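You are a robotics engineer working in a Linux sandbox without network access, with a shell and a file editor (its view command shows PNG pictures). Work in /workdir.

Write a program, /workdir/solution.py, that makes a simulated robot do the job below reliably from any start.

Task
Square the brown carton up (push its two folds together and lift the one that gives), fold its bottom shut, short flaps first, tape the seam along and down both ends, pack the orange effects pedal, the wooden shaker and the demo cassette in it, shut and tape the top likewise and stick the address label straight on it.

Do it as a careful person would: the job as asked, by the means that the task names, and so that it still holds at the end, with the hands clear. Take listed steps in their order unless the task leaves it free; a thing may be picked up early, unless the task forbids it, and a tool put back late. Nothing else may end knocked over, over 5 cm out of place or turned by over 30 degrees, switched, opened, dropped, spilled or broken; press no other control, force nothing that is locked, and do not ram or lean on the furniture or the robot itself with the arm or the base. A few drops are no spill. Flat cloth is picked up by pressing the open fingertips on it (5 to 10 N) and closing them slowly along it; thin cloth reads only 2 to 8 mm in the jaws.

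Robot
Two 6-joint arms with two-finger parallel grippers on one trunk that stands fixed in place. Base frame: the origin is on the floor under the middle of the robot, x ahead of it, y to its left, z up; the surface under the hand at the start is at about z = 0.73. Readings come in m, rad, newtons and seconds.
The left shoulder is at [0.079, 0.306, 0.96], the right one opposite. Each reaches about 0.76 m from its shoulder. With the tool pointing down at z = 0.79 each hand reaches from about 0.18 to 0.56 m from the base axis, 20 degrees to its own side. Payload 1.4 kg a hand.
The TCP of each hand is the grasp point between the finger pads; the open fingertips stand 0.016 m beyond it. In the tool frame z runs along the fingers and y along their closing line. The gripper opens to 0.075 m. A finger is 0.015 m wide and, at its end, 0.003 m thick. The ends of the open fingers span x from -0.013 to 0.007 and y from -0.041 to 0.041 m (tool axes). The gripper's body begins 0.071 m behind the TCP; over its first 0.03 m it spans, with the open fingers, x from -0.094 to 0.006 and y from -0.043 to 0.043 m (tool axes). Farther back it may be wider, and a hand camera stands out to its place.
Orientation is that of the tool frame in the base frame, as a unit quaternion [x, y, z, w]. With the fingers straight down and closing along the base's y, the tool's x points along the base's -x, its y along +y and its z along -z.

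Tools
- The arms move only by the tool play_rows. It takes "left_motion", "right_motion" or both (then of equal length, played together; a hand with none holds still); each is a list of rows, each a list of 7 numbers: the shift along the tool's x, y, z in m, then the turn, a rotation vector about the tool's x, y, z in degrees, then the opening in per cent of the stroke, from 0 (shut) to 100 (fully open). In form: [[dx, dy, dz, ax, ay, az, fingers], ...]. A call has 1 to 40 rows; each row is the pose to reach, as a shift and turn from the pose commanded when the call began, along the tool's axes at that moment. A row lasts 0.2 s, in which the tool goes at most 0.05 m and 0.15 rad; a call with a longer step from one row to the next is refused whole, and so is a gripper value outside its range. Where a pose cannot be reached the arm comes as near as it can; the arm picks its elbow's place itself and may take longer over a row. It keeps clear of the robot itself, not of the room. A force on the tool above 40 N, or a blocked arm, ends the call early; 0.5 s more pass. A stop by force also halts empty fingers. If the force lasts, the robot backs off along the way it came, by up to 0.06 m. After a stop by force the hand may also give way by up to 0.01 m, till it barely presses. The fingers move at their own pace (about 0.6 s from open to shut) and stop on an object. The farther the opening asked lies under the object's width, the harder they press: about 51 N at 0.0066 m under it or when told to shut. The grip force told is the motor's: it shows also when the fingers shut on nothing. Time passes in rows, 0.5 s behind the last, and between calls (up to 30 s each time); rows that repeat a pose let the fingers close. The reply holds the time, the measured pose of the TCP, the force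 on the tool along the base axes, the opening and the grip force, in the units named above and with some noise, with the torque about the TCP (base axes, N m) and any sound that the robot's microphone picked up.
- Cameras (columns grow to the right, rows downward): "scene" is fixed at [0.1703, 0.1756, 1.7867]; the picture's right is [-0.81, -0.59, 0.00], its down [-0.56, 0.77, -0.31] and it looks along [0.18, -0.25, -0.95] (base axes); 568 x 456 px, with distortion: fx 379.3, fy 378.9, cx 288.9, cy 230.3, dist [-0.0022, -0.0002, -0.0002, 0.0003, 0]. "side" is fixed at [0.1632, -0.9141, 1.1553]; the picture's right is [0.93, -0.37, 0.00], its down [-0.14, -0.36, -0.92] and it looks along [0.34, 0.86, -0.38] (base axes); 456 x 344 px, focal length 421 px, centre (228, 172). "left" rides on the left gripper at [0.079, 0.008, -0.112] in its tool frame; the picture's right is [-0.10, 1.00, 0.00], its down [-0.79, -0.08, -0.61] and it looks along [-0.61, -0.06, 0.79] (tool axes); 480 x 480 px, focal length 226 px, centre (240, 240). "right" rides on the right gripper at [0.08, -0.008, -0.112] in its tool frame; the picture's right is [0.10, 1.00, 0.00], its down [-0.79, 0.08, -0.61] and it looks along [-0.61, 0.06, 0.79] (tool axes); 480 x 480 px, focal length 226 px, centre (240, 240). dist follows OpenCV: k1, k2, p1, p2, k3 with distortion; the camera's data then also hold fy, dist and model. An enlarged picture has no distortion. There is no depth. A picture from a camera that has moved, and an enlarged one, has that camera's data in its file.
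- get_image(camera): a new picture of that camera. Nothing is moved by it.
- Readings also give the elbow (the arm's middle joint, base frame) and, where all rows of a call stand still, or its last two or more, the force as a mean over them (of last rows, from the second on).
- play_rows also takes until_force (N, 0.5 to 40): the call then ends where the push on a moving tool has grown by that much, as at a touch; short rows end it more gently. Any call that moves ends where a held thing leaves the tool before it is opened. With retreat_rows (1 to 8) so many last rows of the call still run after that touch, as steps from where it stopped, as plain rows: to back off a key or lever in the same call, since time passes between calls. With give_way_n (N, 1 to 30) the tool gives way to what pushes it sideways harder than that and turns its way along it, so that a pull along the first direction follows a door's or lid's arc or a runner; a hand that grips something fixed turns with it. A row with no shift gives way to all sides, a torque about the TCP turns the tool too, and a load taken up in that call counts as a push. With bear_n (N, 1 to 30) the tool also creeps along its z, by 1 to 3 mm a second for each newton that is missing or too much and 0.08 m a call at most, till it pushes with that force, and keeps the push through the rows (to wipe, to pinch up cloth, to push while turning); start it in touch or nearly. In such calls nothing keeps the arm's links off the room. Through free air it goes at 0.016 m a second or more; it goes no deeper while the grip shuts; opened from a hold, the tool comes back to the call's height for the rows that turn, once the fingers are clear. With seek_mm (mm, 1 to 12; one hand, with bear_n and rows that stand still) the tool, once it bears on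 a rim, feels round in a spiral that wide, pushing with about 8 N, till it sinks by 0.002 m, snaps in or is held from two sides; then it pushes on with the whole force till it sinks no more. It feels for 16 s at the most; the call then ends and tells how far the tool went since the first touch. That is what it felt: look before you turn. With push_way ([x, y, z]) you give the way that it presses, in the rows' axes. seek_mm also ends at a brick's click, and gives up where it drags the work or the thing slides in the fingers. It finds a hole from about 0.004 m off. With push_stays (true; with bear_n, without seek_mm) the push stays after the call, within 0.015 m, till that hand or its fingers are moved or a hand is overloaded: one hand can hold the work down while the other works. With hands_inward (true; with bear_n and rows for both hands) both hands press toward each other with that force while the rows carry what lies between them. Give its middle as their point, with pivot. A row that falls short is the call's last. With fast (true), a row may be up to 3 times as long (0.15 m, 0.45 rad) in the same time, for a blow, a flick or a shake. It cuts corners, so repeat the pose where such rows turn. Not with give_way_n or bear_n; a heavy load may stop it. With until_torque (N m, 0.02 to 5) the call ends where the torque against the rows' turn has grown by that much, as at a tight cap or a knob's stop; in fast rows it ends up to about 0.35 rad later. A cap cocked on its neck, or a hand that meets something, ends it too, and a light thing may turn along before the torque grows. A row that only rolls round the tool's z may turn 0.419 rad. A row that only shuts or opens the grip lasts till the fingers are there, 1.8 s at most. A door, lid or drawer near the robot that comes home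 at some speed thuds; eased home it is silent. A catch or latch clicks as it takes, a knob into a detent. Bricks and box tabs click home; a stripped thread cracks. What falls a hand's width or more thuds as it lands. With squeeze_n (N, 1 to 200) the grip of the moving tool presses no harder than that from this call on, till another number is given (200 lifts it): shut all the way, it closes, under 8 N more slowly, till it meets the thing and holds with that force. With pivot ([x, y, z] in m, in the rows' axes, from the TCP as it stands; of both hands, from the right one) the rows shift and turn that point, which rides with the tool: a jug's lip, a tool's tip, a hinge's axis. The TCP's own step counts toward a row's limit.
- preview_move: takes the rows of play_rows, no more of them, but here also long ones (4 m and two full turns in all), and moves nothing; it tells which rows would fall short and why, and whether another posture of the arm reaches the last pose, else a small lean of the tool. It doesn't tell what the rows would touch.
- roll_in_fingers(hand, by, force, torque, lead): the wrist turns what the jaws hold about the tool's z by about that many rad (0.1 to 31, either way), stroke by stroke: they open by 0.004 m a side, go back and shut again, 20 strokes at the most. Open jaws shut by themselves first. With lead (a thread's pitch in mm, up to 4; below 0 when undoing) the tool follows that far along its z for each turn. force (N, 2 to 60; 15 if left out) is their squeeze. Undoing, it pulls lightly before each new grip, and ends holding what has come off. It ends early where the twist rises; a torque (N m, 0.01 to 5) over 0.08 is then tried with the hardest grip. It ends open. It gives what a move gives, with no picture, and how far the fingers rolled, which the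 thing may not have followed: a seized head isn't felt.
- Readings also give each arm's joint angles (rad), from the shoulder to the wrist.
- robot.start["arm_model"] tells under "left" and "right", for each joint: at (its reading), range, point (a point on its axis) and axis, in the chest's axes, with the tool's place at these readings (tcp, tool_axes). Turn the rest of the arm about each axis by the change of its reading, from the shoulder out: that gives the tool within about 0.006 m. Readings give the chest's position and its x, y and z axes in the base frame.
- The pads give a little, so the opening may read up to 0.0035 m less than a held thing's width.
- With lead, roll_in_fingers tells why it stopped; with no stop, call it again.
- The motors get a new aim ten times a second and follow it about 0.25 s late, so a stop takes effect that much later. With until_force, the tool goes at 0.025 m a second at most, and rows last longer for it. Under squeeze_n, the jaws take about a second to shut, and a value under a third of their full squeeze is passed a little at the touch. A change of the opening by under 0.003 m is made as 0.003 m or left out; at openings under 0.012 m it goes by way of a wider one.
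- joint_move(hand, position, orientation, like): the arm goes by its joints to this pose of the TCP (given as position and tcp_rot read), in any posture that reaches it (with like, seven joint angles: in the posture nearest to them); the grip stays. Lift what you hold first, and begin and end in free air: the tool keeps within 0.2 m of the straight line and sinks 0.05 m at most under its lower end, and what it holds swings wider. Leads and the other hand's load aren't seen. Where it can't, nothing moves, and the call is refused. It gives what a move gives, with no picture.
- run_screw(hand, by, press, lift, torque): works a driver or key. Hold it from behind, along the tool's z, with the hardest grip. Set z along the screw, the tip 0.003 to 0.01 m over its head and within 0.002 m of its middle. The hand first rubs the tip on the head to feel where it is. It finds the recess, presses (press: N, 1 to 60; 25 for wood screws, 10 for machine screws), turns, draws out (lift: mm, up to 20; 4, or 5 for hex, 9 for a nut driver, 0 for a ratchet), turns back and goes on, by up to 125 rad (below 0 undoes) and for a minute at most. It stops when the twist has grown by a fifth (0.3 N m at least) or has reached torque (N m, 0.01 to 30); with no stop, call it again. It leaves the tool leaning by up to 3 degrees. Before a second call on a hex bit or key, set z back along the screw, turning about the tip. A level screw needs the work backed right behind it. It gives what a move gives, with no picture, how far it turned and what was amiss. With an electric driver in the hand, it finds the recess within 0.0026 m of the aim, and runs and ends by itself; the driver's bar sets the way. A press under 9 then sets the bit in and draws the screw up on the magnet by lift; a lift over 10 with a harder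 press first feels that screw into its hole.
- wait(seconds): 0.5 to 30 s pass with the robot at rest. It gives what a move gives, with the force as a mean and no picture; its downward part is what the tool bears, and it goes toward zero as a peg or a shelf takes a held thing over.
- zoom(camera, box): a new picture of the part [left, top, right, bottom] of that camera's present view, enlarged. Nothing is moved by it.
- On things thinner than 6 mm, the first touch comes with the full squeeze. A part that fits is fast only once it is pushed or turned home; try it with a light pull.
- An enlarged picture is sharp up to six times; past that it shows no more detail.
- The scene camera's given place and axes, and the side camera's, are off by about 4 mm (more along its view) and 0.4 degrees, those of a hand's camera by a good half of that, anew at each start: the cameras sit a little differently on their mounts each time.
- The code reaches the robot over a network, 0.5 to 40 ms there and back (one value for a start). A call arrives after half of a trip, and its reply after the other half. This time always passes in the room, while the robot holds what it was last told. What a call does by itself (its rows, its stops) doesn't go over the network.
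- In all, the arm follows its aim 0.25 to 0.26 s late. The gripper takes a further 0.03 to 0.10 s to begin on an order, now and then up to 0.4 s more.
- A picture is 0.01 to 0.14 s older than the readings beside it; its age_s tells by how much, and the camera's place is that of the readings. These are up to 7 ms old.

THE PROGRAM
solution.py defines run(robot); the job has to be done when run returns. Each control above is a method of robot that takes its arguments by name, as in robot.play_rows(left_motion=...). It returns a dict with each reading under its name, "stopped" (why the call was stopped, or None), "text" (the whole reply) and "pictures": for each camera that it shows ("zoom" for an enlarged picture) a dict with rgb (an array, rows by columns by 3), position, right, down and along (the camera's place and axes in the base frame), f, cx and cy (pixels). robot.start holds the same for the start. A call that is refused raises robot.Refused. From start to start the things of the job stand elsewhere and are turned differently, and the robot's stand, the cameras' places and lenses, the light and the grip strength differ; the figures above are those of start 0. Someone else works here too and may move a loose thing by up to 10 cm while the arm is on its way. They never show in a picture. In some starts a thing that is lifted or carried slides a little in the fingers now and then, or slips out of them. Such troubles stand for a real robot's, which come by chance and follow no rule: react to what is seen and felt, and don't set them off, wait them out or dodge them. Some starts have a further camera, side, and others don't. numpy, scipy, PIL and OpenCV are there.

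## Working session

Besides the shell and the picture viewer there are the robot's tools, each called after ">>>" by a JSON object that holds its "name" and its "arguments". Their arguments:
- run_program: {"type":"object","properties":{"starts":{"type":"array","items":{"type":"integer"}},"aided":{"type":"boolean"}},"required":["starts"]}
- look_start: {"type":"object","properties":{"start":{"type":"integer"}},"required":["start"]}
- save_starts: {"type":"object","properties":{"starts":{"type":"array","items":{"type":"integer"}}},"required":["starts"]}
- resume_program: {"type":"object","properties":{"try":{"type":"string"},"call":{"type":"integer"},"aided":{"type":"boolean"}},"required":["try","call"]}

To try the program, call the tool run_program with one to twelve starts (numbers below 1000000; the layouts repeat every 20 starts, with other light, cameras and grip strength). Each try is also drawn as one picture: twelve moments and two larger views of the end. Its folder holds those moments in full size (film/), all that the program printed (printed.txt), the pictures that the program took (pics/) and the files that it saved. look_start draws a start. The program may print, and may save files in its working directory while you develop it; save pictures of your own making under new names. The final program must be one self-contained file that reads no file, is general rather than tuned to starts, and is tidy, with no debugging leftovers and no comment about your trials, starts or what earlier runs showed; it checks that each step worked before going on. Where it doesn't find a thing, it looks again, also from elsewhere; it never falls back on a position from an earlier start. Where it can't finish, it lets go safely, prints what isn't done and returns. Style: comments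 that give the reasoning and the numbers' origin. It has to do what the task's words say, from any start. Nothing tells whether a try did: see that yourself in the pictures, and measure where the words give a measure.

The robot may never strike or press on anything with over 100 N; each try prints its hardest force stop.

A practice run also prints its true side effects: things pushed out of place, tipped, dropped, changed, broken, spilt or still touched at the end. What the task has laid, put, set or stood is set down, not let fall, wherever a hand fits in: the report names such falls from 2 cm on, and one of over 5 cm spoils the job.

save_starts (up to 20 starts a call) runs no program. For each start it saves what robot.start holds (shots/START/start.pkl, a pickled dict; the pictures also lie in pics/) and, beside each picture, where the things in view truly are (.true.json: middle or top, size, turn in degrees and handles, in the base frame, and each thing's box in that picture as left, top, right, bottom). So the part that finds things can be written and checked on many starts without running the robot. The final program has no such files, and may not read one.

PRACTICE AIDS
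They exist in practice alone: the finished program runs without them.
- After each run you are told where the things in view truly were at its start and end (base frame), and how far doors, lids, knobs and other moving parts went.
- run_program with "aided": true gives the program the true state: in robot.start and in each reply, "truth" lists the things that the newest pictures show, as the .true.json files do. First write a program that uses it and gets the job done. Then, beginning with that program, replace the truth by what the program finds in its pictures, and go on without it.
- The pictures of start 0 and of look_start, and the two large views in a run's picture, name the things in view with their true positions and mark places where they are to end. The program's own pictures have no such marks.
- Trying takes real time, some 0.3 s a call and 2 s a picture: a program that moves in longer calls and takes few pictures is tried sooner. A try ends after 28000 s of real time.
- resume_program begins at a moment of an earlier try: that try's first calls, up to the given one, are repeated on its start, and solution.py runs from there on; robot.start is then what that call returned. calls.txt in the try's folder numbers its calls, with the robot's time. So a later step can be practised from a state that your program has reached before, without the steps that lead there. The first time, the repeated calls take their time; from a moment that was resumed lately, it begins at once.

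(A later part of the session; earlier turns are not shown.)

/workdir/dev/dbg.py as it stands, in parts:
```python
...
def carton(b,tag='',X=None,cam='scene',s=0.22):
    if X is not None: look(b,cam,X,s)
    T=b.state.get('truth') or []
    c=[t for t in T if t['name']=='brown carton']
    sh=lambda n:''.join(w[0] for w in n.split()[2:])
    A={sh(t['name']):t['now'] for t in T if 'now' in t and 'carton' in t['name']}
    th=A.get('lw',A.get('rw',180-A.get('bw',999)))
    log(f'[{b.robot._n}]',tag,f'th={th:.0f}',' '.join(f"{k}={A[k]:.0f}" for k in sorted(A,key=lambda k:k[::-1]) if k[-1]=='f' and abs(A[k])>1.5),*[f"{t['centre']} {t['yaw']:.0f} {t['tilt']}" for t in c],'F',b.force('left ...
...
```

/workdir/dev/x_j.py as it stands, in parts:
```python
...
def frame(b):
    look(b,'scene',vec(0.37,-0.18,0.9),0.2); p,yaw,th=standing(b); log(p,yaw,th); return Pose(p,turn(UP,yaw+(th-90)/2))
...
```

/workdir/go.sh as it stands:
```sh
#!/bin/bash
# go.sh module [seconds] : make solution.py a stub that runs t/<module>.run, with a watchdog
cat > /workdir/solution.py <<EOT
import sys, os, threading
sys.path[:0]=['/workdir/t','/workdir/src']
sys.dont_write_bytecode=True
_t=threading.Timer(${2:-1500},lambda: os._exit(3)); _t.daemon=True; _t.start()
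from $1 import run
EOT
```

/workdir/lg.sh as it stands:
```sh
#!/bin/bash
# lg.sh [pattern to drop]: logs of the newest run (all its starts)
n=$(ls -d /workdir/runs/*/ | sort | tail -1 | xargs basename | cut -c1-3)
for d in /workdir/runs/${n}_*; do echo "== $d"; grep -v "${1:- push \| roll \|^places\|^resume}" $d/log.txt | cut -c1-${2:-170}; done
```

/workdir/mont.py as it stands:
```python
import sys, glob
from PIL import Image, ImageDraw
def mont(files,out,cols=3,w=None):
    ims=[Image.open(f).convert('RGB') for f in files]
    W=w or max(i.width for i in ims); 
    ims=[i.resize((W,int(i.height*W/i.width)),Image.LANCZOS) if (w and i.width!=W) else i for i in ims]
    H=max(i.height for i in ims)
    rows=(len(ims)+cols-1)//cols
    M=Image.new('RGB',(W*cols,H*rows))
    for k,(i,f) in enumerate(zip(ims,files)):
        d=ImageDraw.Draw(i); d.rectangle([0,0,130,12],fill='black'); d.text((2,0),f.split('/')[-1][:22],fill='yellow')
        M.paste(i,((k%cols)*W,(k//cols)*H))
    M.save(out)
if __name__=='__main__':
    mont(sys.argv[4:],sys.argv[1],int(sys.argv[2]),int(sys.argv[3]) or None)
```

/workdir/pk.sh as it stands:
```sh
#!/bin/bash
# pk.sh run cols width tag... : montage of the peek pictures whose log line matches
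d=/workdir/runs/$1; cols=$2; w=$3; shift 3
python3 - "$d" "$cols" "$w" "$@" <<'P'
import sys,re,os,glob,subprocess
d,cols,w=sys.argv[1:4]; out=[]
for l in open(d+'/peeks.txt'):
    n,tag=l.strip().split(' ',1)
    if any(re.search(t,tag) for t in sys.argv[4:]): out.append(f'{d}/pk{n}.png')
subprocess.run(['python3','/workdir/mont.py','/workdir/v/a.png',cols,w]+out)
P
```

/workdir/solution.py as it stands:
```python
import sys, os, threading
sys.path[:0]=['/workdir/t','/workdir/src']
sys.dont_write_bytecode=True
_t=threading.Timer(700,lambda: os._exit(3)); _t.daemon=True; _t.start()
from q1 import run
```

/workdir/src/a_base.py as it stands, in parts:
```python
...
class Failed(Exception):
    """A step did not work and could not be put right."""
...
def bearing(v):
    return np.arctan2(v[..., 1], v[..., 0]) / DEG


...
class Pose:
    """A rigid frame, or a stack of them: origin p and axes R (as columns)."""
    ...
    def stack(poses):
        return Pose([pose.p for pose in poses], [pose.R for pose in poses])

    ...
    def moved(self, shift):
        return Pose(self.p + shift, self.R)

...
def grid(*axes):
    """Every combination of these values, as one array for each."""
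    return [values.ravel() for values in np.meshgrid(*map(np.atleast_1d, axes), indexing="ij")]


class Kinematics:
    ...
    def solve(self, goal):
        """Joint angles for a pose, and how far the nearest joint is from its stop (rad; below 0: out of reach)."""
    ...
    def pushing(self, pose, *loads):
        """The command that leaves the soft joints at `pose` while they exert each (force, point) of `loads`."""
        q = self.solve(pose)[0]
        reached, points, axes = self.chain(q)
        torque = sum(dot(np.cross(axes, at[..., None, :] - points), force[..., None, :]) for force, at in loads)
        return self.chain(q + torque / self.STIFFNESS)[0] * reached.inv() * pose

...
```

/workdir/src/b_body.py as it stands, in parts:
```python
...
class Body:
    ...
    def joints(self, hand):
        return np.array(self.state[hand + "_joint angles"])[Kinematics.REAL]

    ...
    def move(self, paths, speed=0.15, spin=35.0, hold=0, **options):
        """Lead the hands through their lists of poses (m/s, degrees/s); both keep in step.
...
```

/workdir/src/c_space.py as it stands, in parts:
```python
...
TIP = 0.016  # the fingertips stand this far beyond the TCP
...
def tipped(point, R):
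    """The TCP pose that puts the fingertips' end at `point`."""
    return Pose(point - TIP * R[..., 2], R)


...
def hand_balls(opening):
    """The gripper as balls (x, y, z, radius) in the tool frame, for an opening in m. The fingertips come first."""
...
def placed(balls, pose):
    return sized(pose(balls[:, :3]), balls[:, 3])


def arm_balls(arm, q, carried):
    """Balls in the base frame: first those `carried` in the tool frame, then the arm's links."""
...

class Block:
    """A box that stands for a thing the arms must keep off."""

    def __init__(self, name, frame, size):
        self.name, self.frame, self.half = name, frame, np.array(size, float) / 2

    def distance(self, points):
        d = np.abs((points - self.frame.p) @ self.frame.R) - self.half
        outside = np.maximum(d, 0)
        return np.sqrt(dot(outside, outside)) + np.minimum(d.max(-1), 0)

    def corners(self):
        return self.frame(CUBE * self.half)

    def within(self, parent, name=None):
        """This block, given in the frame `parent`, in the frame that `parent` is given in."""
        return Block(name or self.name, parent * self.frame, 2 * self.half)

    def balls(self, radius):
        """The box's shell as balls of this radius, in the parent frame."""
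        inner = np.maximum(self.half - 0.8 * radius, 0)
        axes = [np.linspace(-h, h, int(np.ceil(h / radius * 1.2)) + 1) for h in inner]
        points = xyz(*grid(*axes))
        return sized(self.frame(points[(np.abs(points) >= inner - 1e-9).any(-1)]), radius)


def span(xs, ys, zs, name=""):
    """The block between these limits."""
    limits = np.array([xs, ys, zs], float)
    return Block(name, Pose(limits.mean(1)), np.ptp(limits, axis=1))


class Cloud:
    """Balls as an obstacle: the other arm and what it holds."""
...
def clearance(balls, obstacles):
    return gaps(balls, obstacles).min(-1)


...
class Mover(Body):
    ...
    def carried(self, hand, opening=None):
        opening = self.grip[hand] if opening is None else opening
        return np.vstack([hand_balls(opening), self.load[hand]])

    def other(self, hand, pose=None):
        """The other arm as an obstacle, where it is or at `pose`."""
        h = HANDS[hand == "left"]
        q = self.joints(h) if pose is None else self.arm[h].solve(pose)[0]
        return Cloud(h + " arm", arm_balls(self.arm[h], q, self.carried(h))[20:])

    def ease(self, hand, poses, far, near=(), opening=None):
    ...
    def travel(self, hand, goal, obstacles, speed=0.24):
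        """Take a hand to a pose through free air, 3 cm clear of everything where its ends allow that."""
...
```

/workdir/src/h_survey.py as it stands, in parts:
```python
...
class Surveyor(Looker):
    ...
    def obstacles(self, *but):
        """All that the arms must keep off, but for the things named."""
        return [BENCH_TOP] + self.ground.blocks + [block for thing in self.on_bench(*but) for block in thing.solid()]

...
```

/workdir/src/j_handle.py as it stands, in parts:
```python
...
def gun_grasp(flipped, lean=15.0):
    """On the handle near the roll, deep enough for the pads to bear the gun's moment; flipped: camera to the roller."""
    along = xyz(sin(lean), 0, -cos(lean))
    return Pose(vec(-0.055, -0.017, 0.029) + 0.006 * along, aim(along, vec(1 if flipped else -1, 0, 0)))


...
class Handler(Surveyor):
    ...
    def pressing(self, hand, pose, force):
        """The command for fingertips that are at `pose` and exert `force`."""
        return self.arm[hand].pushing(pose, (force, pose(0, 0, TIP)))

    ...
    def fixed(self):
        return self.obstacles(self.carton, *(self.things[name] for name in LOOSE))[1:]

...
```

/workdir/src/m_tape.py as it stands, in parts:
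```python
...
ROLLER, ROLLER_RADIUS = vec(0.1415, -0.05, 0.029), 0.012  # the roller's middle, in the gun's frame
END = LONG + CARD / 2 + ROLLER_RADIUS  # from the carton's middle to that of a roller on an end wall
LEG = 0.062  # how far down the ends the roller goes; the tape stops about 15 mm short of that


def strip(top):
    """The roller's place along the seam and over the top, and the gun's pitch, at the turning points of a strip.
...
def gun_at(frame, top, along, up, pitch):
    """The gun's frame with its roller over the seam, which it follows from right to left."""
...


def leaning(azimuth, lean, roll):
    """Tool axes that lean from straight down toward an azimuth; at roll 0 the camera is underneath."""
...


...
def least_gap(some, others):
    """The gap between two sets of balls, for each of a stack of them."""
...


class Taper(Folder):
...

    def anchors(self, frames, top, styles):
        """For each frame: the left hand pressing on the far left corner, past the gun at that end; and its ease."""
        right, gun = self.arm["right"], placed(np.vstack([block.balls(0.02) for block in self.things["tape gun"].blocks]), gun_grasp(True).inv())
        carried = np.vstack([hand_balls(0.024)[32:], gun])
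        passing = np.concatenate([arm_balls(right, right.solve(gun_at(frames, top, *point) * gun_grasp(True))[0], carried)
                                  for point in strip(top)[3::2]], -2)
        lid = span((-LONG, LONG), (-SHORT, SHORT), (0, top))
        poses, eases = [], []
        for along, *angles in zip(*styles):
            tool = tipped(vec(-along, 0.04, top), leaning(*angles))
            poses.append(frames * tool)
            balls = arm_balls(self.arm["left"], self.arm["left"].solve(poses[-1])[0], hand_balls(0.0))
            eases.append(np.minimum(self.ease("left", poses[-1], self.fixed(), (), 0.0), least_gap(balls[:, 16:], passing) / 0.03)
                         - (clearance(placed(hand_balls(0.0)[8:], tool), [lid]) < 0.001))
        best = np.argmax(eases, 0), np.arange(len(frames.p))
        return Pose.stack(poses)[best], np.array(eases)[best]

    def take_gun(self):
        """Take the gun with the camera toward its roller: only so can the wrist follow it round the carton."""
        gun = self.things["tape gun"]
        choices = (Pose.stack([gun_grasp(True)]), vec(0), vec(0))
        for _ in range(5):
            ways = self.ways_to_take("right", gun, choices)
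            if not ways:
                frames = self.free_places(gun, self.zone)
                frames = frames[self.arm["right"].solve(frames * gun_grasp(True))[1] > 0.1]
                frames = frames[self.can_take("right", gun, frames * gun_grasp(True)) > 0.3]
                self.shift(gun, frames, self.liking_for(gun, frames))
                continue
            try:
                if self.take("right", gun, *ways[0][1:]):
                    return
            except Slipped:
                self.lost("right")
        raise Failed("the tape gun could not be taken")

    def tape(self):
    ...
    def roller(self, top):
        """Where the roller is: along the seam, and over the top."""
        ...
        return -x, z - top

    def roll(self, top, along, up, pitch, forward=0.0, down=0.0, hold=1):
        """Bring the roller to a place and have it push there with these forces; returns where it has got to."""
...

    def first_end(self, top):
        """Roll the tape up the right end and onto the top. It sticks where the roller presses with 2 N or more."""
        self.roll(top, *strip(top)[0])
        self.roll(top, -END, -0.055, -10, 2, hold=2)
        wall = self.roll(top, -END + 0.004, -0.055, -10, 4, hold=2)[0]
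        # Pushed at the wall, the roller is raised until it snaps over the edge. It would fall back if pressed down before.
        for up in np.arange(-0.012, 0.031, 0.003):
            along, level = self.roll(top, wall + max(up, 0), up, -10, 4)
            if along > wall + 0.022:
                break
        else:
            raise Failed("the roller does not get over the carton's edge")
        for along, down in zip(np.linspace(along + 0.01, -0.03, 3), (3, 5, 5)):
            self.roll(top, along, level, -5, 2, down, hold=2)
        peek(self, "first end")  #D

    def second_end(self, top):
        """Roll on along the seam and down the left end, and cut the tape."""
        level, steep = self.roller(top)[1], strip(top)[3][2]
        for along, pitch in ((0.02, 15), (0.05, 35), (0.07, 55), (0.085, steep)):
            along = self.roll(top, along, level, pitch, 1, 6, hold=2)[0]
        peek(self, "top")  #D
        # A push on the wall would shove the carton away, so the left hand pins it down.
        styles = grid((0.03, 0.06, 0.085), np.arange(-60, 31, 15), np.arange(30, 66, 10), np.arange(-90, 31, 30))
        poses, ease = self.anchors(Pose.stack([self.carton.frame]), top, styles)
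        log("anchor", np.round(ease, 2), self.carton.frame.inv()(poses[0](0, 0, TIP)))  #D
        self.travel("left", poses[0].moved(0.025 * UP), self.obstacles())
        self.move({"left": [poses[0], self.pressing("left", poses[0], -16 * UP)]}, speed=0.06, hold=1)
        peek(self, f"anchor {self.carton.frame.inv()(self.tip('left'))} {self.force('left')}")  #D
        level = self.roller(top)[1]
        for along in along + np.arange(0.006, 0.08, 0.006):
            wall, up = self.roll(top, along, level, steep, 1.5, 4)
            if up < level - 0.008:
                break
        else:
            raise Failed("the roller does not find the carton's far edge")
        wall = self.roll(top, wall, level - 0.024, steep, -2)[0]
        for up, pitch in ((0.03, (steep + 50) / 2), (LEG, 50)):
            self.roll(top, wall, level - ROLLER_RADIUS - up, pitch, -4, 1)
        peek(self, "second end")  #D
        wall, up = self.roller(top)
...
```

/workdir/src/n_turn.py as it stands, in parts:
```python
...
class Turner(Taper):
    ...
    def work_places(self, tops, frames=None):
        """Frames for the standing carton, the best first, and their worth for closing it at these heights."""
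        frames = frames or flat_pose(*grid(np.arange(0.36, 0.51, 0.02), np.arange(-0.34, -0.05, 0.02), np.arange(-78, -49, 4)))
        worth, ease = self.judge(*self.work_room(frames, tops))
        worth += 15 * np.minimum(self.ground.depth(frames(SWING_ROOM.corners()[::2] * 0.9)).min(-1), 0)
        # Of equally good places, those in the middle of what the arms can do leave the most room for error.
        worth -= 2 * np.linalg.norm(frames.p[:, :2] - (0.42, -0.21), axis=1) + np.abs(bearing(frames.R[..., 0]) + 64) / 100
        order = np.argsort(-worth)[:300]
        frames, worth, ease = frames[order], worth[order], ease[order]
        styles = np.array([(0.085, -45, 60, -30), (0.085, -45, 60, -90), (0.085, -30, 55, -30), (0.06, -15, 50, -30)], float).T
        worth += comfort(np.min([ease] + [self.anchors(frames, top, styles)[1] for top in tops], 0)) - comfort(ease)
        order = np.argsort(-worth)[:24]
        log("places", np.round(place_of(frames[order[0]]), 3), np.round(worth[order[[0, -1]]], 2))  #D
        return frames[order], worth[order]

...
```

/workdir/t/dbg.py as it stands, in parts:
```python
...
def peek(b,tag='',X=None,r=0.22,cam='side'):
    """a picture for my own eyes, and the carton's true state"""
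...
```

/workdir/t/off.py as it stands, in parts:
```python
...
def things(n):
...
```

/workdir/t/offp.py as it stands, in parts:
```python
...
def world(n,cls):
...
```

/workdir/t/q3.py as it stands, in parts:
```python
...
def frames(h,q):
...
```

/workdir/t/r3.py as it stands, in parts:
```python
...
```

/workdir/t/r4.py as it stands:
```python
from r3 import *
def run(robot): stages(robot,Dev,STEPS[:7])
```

```bash
cd /workdir; python3 - <<'P'
s=open('src/c_space.py').read()
s=s.replace('''class Block:
    """A box that''','''def guard_balls(arm, command):
    """An arm as the robot takes it when it keeps the two apart: as commanded, fingers open, links 14 mm thicker."""
    balls = arm_balls(arm, arm.solve(command)[0], hand_balls(0.075)[np.r_[0:48:3, 48:68]])
    balls[..., -11:, 3] += 0.014
    return balls


class Block:
    """A box that''')
s=s.replace('''    def other(self, hand, pose=None):
        """The other arm as an obstacle, where it is or at `pose`."""
        h = HANDS[hand == "left"]
        q = self.joints(h) if pose is None else self.arm[h].solve(pose)[0]
        return Cloud(h + " arm", arm_balls(self.arm[h], q, self.carried(h))[20:])
''','''    def other(self, hand):
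        """The other arm as an obstacle."""
        h = HANDS[hand == "left"]
        return Cloud(h + " arm", np.vstack([arm_balls(self.arm[h], self.joints(h), self.carried(h))[20:],
                                            guard_balls(self.arm[h], self.cmd[h])]))
''')
open('src/c_space.py','w').write(s)
s=open('src/m_tape.py').read()
a=s.index('    def anchors('); b=s.index('    def take_gun(')
s=s[:a]+'''    def anchors(self, frames, top, styles):
        """For each frame: the left hand pressing on the far flap, past the gun at the left end; and its ease."""
        left, right = self.arm["left"], self.arm["right"]
        guns = [gun_at(frames, top, *point) for point in strip(top)[3:6]]
        balls = np.vstack([block.balls(0.02) for block in self.things["tape gun"].blocks])
        swept = np.concatenate([placed(balls, gun) for gun in guns], -2)
        passing = np.concatenate([guard_balls(right, right.pushing(gun * gun_grasp(True), (GUN_WEIGHT * UP, gun(GUN_MIDDLE)), (force, gun(ROLLER))))
                                  for gun, force in zip(guns, (-4 * UP, 3 * frames.R[..., 0], 3 * frames.R[..., 0]))], -2)
        lid = span((-LONG, LONG), (-SHORT, SHORT), (0, top))
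        poses, eases = [], []
        for along, *angles in zip(*styles):
            tool = tipped(vec(-along, 0.04, top), leaning(*angles))
            pose = frames * tool
            room = np.minimum(least_gap(arm_balls(left, left.solve(pose)[0], hand_balls(0.0))[:, 16:], swept),
                              least_gap(guard_balls(left, self.pressing("left", pose, -ANCHOR * UP)), passing))
            poses.append(pose)
            # Pressed down near its corner, the carton would swing round that.
            eases.append(np.minimum(self.ease("left", pose, self.fixed(), (), 0.0), room / 0.03) - 10 * max(along - 0.06, 0)
                         - (clearance(placed(hand_balls(0.0)[8:], tool), [lid]) < 0.001))
        best = np.argmax(eases, 0), np.arange(len(frames.p))
        return Pose.stack(poses)[best], np.array(eases)[best]

'''+s[b:]
s=s.replace('''15 mm short of that
''','''15 mm short of that
ANCHOR = 11.0  # N on the carton's top keep it from sliding, at a friction of 0.3, while the roller presses on its end
''')
a=s.index('    def first_end(')
s=s[:a]+'''    def first_end(self, top):
        """Roll the tape up the right end and onto the top. It sticks where the roller presses with 2 N or more."""
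        self.roll(top, *strip(top)[0])
        self.roll(top, -END, -0.055, -10, 2, hold=2)
        wall = self.roll(top, -END + 0.003, -0.055, -10, 3.5, hold=2)[0]
        self.roll(top, wall, -0.003, -10, 3.5)
        # Pushed at the wall, the roller is raised until it snaps over the edge. It then runs on without pressure,
        # by 13 mm for each newton, so the push is kept low.
        for up in np.arange(0, 0.031, 0.0025):
            along, level = self.roll(top, wall + up / 2, up, -10, 2.2)
            if along > wall + 0.014:
                break
        else:
            raise Failed("the roller does not get over the carton's edge")
        along = max(along, wall + 0.022)
        for along, down in ((along, 3), (along, 5), (-0.04, 5)):
            self.roll(top, along, level, -8, 0.6, down, hold=2)
        peek(self, "first end")  #D

    def second_end(self, top):
        """Roll on along the seam and down the left end, and cut the tape."""
        level, steep, u = self.roller(top)[1], strip(top)[3][2], self.carton.frame.R[:, 0]
        for along, pitch in ((0.02, 15), (0.05, 35), (0.07, 55), (0.085, steep)):
            along = self.roll(top, along, level, pitch, 0.6, 6, hold=2)[0]
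        peek(self, "top")  #D
        # A push on the wall would shove the carton away, so the left hand pins it down and pulls against that.
        styles = grid((0.03, 0.045, 0.06, 0.075, 0.09), np.arange(-60, -14, 15), (55, 65), np.arange(-90, 1, 30))
        poses, ease = self.anchors(Pose.stack([self.carton.frame]), top, styles)
        log("anchor", np.round(ease, 2), self.carton.frame.inv()(poses[0](0, 0, TIP)))  #D
        self.travel("left", poses[0].moved(0.025 * UP), self.obstacles())
        self.move({"left": [poses[0], self.pressing("left", poses[0], -ANCHOR * UP - 1.5 * u)]}, speed=0.08, hold=1)
        peek(self, f"anchor {self.carton.frame.inv()(self.tip('left'))} {self.force('left')}")  #D
        level = self.roller(top)[1]
        for along in along + np.arange(0.006, 0.08, 0.006):
            wall, up = self.roll(top, along, level, steep, 1, 4)
            if up < level - 0.008:
                break
        else:
            raise Failed("the roller does not find the carton's far edge")
        wall = self.roll(top, wall, level - 0.024, steep, -2)[0]
        for up, pitch in ((0.03, (steep + 50) / 2), (LEG, 50)):
            self.roll(top, wall, level - ROLLER_RADIUS - up, pitch, -3.2, 0.6)
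        peek(self, "second end")  #D
        wall, up = self.roller(top)
        for pitch in (42, 33):
            self.roll(top, wall, up, pitch, -3, hold=2)
        self.roll(top, wall + 0.035, up, 45)
        peek(self, "cut")  #D
'''
open('src/m_tape.py','w').write(s)
s=open('src/n_turn.py').read()
s=s.replace("np.arange(0.36, 0.51, 0.02), np.arange(-0.34, -0.05, 0.02), np.arange(-78, -49, 4)","np.arange(0.38, 0.53, 0.02), np.arange(-0.32, -0.07, 0.02), np.arange(-70, -45, 4)")
s=s.replace("- (0.42, -0.21), axis=1) + np.abs(bearing(frames.R[..., 0]) + 64) / 100","- (0.45, -0.2), axis=1) + np.abs(bearing(frames.R[..., 0]) + 57) / 100")
s=s.replace("[(0.085, -45, 60, -30), (0.085, -45, 60, -90), (0.085, -30, 55, -30), (0.06, -15, 50, -30)]","[(0.06, -45, 65, -60), (0.06, -45, 65, -30), (0.03, -45, 65, -60), (0.085, -45, 65, -45), (0.085, -30, 65, -30)]")
open('src/n_turn.py','w').write(s)
P
cat > t/p3.py <<'E'
from offp import *
from n_turn import *
for n in range(20):
    b=world(n,Turner); t=time.time(); print(n,end=' '); b.work_places((0.179,0.105))
print(time.time()-t)
E
cd t; time timeout 500 python3 p3.py
```

```text
0 places [  0.42  -0.22 -62.  ] [1.07 0.27]
1 places [  0.42  -0.18 -58.  ] [-1.56 -2.52]
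2 places [  0.44  -0.16 -58.  ] [ 0.25 -0.37]
3 places [  0.42  -0.22 -62.  ] [1.07 0.1 ]
4 places [  0.4   -0.16 -62.  ] [ 0.44 -0.27]
5 places [  0.44  -0.18 -58.  ] [1.14 0.51]
6 places [  0.38  -0.2  -66.  ] [ 0.4  -0.29]
7 places [  0.42  -0.22 -62.  ] [1.08 0.35]
8 places [  0.4  -0.2 -66. ] [ 0.44 -0.18]
9 places [  0.38  -0.2  -66.  ] [ 0.38 -0.21]
10 places [  0.44  -0.18 -58.  ] [1.14 0.5 ]
11 places [  0.42  -0.22 -62.  ] [ 0.28 -0.59]
12 places [  0.42  -0.12 -58.  ] [-0.39 -1.28]
13 places [  0.42  -0.22 -62.  ] [ 0.2  -0.59]
14 places [  0.38  -0.26 -66.  ] [ 0.35 -0.3 ]
15 places [  0.44  -0.16 -58.  ] [1.06 0.37]
16 places [  0.4   -0.26 -66.  ] [-0.81 -2.38]
17 places [  0.38  -0.2  -66.  ] [0.4  0.05]
18 places [  0.44  -0.14 -54.  ] [0.96 0.21]
19 places [  0.42  -0.16 -58.  ] [0.94 0.09]
7.7173357009887695
real	2m34.881s
user	2m30.699s
sys	0m2.327s
```

```bash
cd /workdir; ./go.sh r4 900; sed -i 's/STEPS\[:7\]/STEPS[:9]/' t/r4.py
```

```text
(no output)
```

>>> {"name": "resume_program", "arguments": {"try": "075_start5", "call": 218, "aided": true}}

```text
start 5: the program ran to its end; ended at 539 s after 121 calls; force stops 0; side effects: none; picture: runs/078_start5/film.png
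truly, at the start (base frame, m): brown carton middle [0.475, -0.085, 0.732], turned -90.0 degrees; orange effects pedal middle [0.336, 0.144, 0.749], turned 178.0 degrees; brown carton inside top [0.43, -0.085, 0.808], turned -90.0 degrees; wooden shaker middle [0.465, 0.149, 0.748], turned -112.0 degrees; demo cassette middle [0.665, -0.16, 0.765], turned -88.0 degrees; address label middle [0.6, 0.155, 0.805], turned -90.0 degrees; woofer middle [0.415, 0.465, 0.759], turned -90.0 degrees; brass thumb nut middle [0.395, 0.563, 0.737], turned -90.0 degrees; brown carton front bottom flap middle [0.386, -0.085, 0.732], turned to 0.0 degrees (shut 90.0, open 0.0); brown carton left bottom flap middle [0.39, -0.055, 0.738], turned to 0.0 degrees (shut 90.0, open 0.0); brown carton back bottom flap middle [0.386, -0.235, 0.741], turned to 0.0 degrees (shut 90.0, open 0.0); woofer ring middle [0.415, 0.345, 0.735], turned -90.0 degrees; brown carton right bottom flap middle [0.39, -0.265, 0.734], turned to -0.0 degrees (shut 90.0, open 0.0); brown carton left wall middle [0.475, -0.055, 0.738], turned to 2.0 degrees (shut 90.0, open 0.0); brown carton back wall middle [0.475, -0.235, 0.741], turned to 178.0 degrees (shut 90.0, open 0.0); brown carton right wall middle [0.475, -0.265, 0.734], turned to 2.0 degrees (shut 90.0, open 0.0)
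truly, at the end (base frame, m): brown carton middle [0.491, -0.12, 0.783], turned -54.0 degrees; orange effects pedal middle [0.336, 0.144, 0.749], turned 178.0 degrees; brown carton inside top [0.43, -0.165, 0.738], turned -54.0 degrees; wooden shaker middle [0.465, 0.149, 0.748], turned -112.0 degrees; demo cassette middle [0.665, -0.16, 0.765], turned -88.0 degrees; address label middle [0.6, 0.155, 0.805], turned -90.0 degrees; brown carton back top flap middle [0.37, -0.214, 0.871], turned to 0.6 degrees (shut 90.0, open 0.0); woofer ring middle [0.415, 0.345, 0.735], turned -90.0 degrees; brown carton right top flap middle [0.494, -0.253, 0.868], turned to 0.0 degrees (shut 90.0, open 0.0); woofer middle [0.415, 0.465, 0.759], turned -90.0 degrees; brown carton back wall middle [0.37, -0.214, 0.782], turned to 91.5 degrees (shut 90.0, open 0.0); brown carton left top flap middle [0.367, -0.081, 0.868], turned to -0.0 degrees (shut 90.0, open 0.0); brown carton front top flap middle [0.491, -0.12, 0.872], turned to 0.2 degrees (shut 90.0, open 0.0); grey baffle middle [0.59, 0.338, 0.741], turned 0.0 degrees; brown carton right wall middle [0.494, -0.253, 0.783], turned to 88.5 degrees (shut 90.0, open 0.0); brown carton left wall middle [0.367, -0.081, 0.783], turned to 88.5 degrees (shut 90.0, open 0.0)
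truly, parts that move: brown carton front bottom flap turns from 90 (shut) to 0 (open) degrees: 0 at the start, 0 to 90.3 on the way, 89.8 at the end; brown carton left bottom flap turns from 90 (shut) to 0 (open) degrees: 0 at the start, 0 to 92.6 on the way, 89.8 at the end; brown carton back bottom flap turns from 90 (shut) to 0 (open) degrees: 0 at the start, -1.4 to 90.3 on the way, 90.1 at the end; brown carton right bottom flap turns from 90 (shut) to 0 (open) degrees: -0 at the start, -0 to 90 on the way, 89.8 at the end; brown carton left wall turns from 90 (shut) to 0 (open) degrees: 2 at the start, 2 to 88.5 on the way, 88.5 at the end; brown carton back wall turns from 90 (shut) to 0 (open) degrees: 178 at the start, 91.5 to 178 on the way, 91.5 at the end; brown carton right wall turns from 90 (shut) to 0 (open) degrees: 2 at the start, 2 to 88.5 on the way, 88.5 at the end; brown carton front top flap turns from 90 (shut) to 0 (open) degrees: 1.1 at the start, -6 to 8.5 on the way, 0.2 at the end
```

```bash
cd /workdir; ./lg.sh '^resume' 150; ./pk.sh 078_start5 4 400 .
```

```text
== /workdir/runs/078_start5
places [  0.432  -0.178 -73.328] [-6.74 -6.74]
places [  0.44  -0.16 -58.  ] [1.11 0.44]
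arrange 12 1.0 1.6 [1.0, 1.0, 1.0, 1.0]
drag [  0.4322  -0.1779 -73.3276] [  0.44  -0.16 -58.  ] 3 -1 0
[227 t=325] track 0.99 [  0.437  -0.162 -58.281] 88 [90. 90. 50. 50.] | true th=88 bbf=46 fbf=49 lbf=88 rbf=88 ftf=2 [0.371, -0.201, 0.856] -58 90 err
places [  0.437  -0.162 -58.281] [1.12 1.12]
places [  0.44  -0.16 -58.  ] [1.11 0.44]
MARK bring call 228 t=331 real 31
arrange 0 0.52 1.21 [1.0, 1.0, 1.0, 0.52, 1.0, 1.0, 1.0]
shift tape gun right 4.96 [ 0.5227 -0.4676  9.287 ] [ 0.52 -0.48 45.  ]
confirm tape gun 0.84 [ 6.5 -3.4 -0.3]
confirm tape gun 0.99 [ 4.7 -0.8 -0.6]
holder 1.0
[260 t=387] peek held [-0.0369 -0.0015  0.1756] [-0.7  1.3 15.7] th=88 bbf=90 fbf=90 lbf=90 rbf=90 [0.371, -0.201, 0.856] -58 90
[261 t=389] roll [-140.  -55.  -10.    0.    0.] [-142.   -2.  -57.] [ 1. -0. -1.]
[262 t=391] roll [-120.  -55.  -10.    2.    0.] [-120.   -2.  -56.] [3. 0. 1.]
[263 t=393] roll [-117.  -55.  -10.    4.    0.] [-118.   -1.  -56.] [ 4. -1.  1.]
[264 t=395] roll [-118.   -3.  -10.    4.    0.] [-118.   -3.  -10.] [ 4.  0. -0.]
[265 t=396] roll [-118.    0.  -10.    2.    0.] [-120.   -2.   -5.] [3. 0. 1.]
[266 t=397] roll [-117.    2.  -10.    2.    0.] [-119.   -2.   -3.] [ 3. -0. -1.]
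[267 t=398] roll [-116.    5.  -10.    2.    0.] [-117.   -0.    2.] [2. 1. 0.]
[268 t=399] roll [-114.    8.  -10.    2.    0.] [-113.    0.    7.] [ 1. -0.  0.]
[269 t=400] roll [-113.   10.  -10.    2.    0.] [-92.  -3.  13.] [1. 2. 1.]
[270 t=401] roll [-92.  13.  -8.   1.   3.] [-85.  -4.  11.] [-1. -2.  4.]
[271 t=402] roll [-92.  13.  -8.   1.   5.] [-84.  -4.  11.] [-1. -1.  4.]
[272 t=405] roll [-40.  13.  -8.   1.   5.] [-41.  -1.  11.] [ 1. -0.  4.]
[273 t=405] peek first end th=88 bbf=90 fbf=90 lbf=90 rbf=90 ftf=2 [0.371, -0.201, 0.856] -58 90
[277 t=418] roll [20. 11. 15.  1.  6.] [21.  1. 10.] [ 1. -1.  6.]
[278 t=422] roll [50. 11. 35.  1.  6.] [53.  0. 10.] [ 1. -0.  6.]
[279 t=425] roll [70. 11. 55.  1.  6.] [71. -1.  7.] [1. 0. 5.]
[280 t=428] roll [85. 11. 78.  1.  6.] [83. -1.  6.] [ 1. -0.  6.]
[281 t=428] peek top th=88 bbf=90 fbf=90 lbf=90 rbf=90 [0.371, -0.201, 0.856] -58 90
anchor [0.56] [-0.075   0.04    0.1792]
[284 t=434] peek anchor [-0.0759  0.0413  0.1795] [ 1.3 -0.5 12.9] th=88 bbf=90 fbf=90 lbf=90 rbf=90 [0.371, -0.201, 0.856] -58 90
[285 t=435] roll [89.  6. 78.  1.  4.] [88. -0.  6.] [1. 0. 5.]
[286 t=436] roll [95.  6. 78.  1.  4.] [95.  1.  7.] [ 2. -0.  4.]
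[287 t=437] roll [101.   6.  78.   1.   4.] [102.   2.   7.] [ 2. -1.  4.]
[288 t=438] roll [107.   6.  78.   1.   4.] [119.   8.  -5.] [-1. -0.  1.]
[289 t=439] roll [119. -18.  78.  -2.   0.] [119.   3. -19.] [-2. -0.  1.]
[290 t=441] roll [119. -36.  64.  -3.   1.] [119.  -0. -38.] [-4.  1.  0.]
[291 t=442] roll [119. -68.  50.  -3.   1.] [119.  -1. -69.] [-4.  0.  0.]
[292 t=442] peek second end th=88 bbf=90 fbf=90 lbf=90 rbf=90 [0.371, -0.201, 0.856] -58 90
[293 t=444] roll [119. -69.  42.  -3.   0.] [119.   2. -68.] [-3.  1.  1.]
[294 t=446] roll [119. -69.  33.  -3.   0.] [123.  10. -58.] [-4.  0.  3.]
[295 t=449] roll [154. -69.  45.   0.   0.] [153.  -2. -71.] [-0. -0.  0.]
[296 t=449] peek cut th=88 bbf=90 fbf=90 lbf=90 rbf=90 [0.371, -0.201, 0.856] -58 90
[307 t=474] track 0.99 [  0.436  -0.161 -58.32 ] 89 [90. 90. 90. 90.] | true th=88 bbf=90 fbf=90 rbf=90 ftf=2 [0.371, -0.201, 0.856] -58 90 err [-1.  
MARK tape call 308 t=476 real 148
lay left 1.48
lay right -0.53
arrange 0 0.64 1.31 [1.0, 1.0, 1.0, 1.0, 0.64, 1.0]
[316 t=496] peek lay 3 th=88 bbf=90 fbf=90 lbf=90 rbf=90 [0.409, -0.178, 0.948] -63 177
[319 t=498] peek lay 5 th=88 bbf=90 fbf=90 lbf=90 rbf=90 [0.412, -0.179, 0.92] -63 160
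[323 t=502] peek lay 8 th=88 bbf=90 fbf=90 lbf=90 rbf=90 [0.478, -0.139, 0.885] -58 180
[326 t=507] track 0.97 [  0.476  -0.137 -58.326] 89 [0. 0. 0. 0.] | true th=88 bbf=90 fbf=90 lbf=90 rbf=90 [0.477, -0.139, 0.885] -58 180 err [ 0. -1.
MARK lay call 327 t=509 real 27
places [  0.46  -0.16 -50.  ] [1.43 1.21]
arrange 47 1.0 1.6 [1.0, 1.0, 1.0, 1.0, 1.0, 1.0]
stand [  0.44  -0.16 -54.  ] -1 0 0.0 14
[334 t=528]   !! stopped in row 8 (right hand): the held thing left the tool; the commanded pose is now the measured one
[338 t=537] track 0.97 [  0.43   -0.166 -53.505] 89 [0. 0. 0. 0.] | true th=88  [0.491, -0.12, 0.783] -54 90 err [ 1. -2. -0.] 0.5
MARK stand2 call 339 t=539 real 27
```

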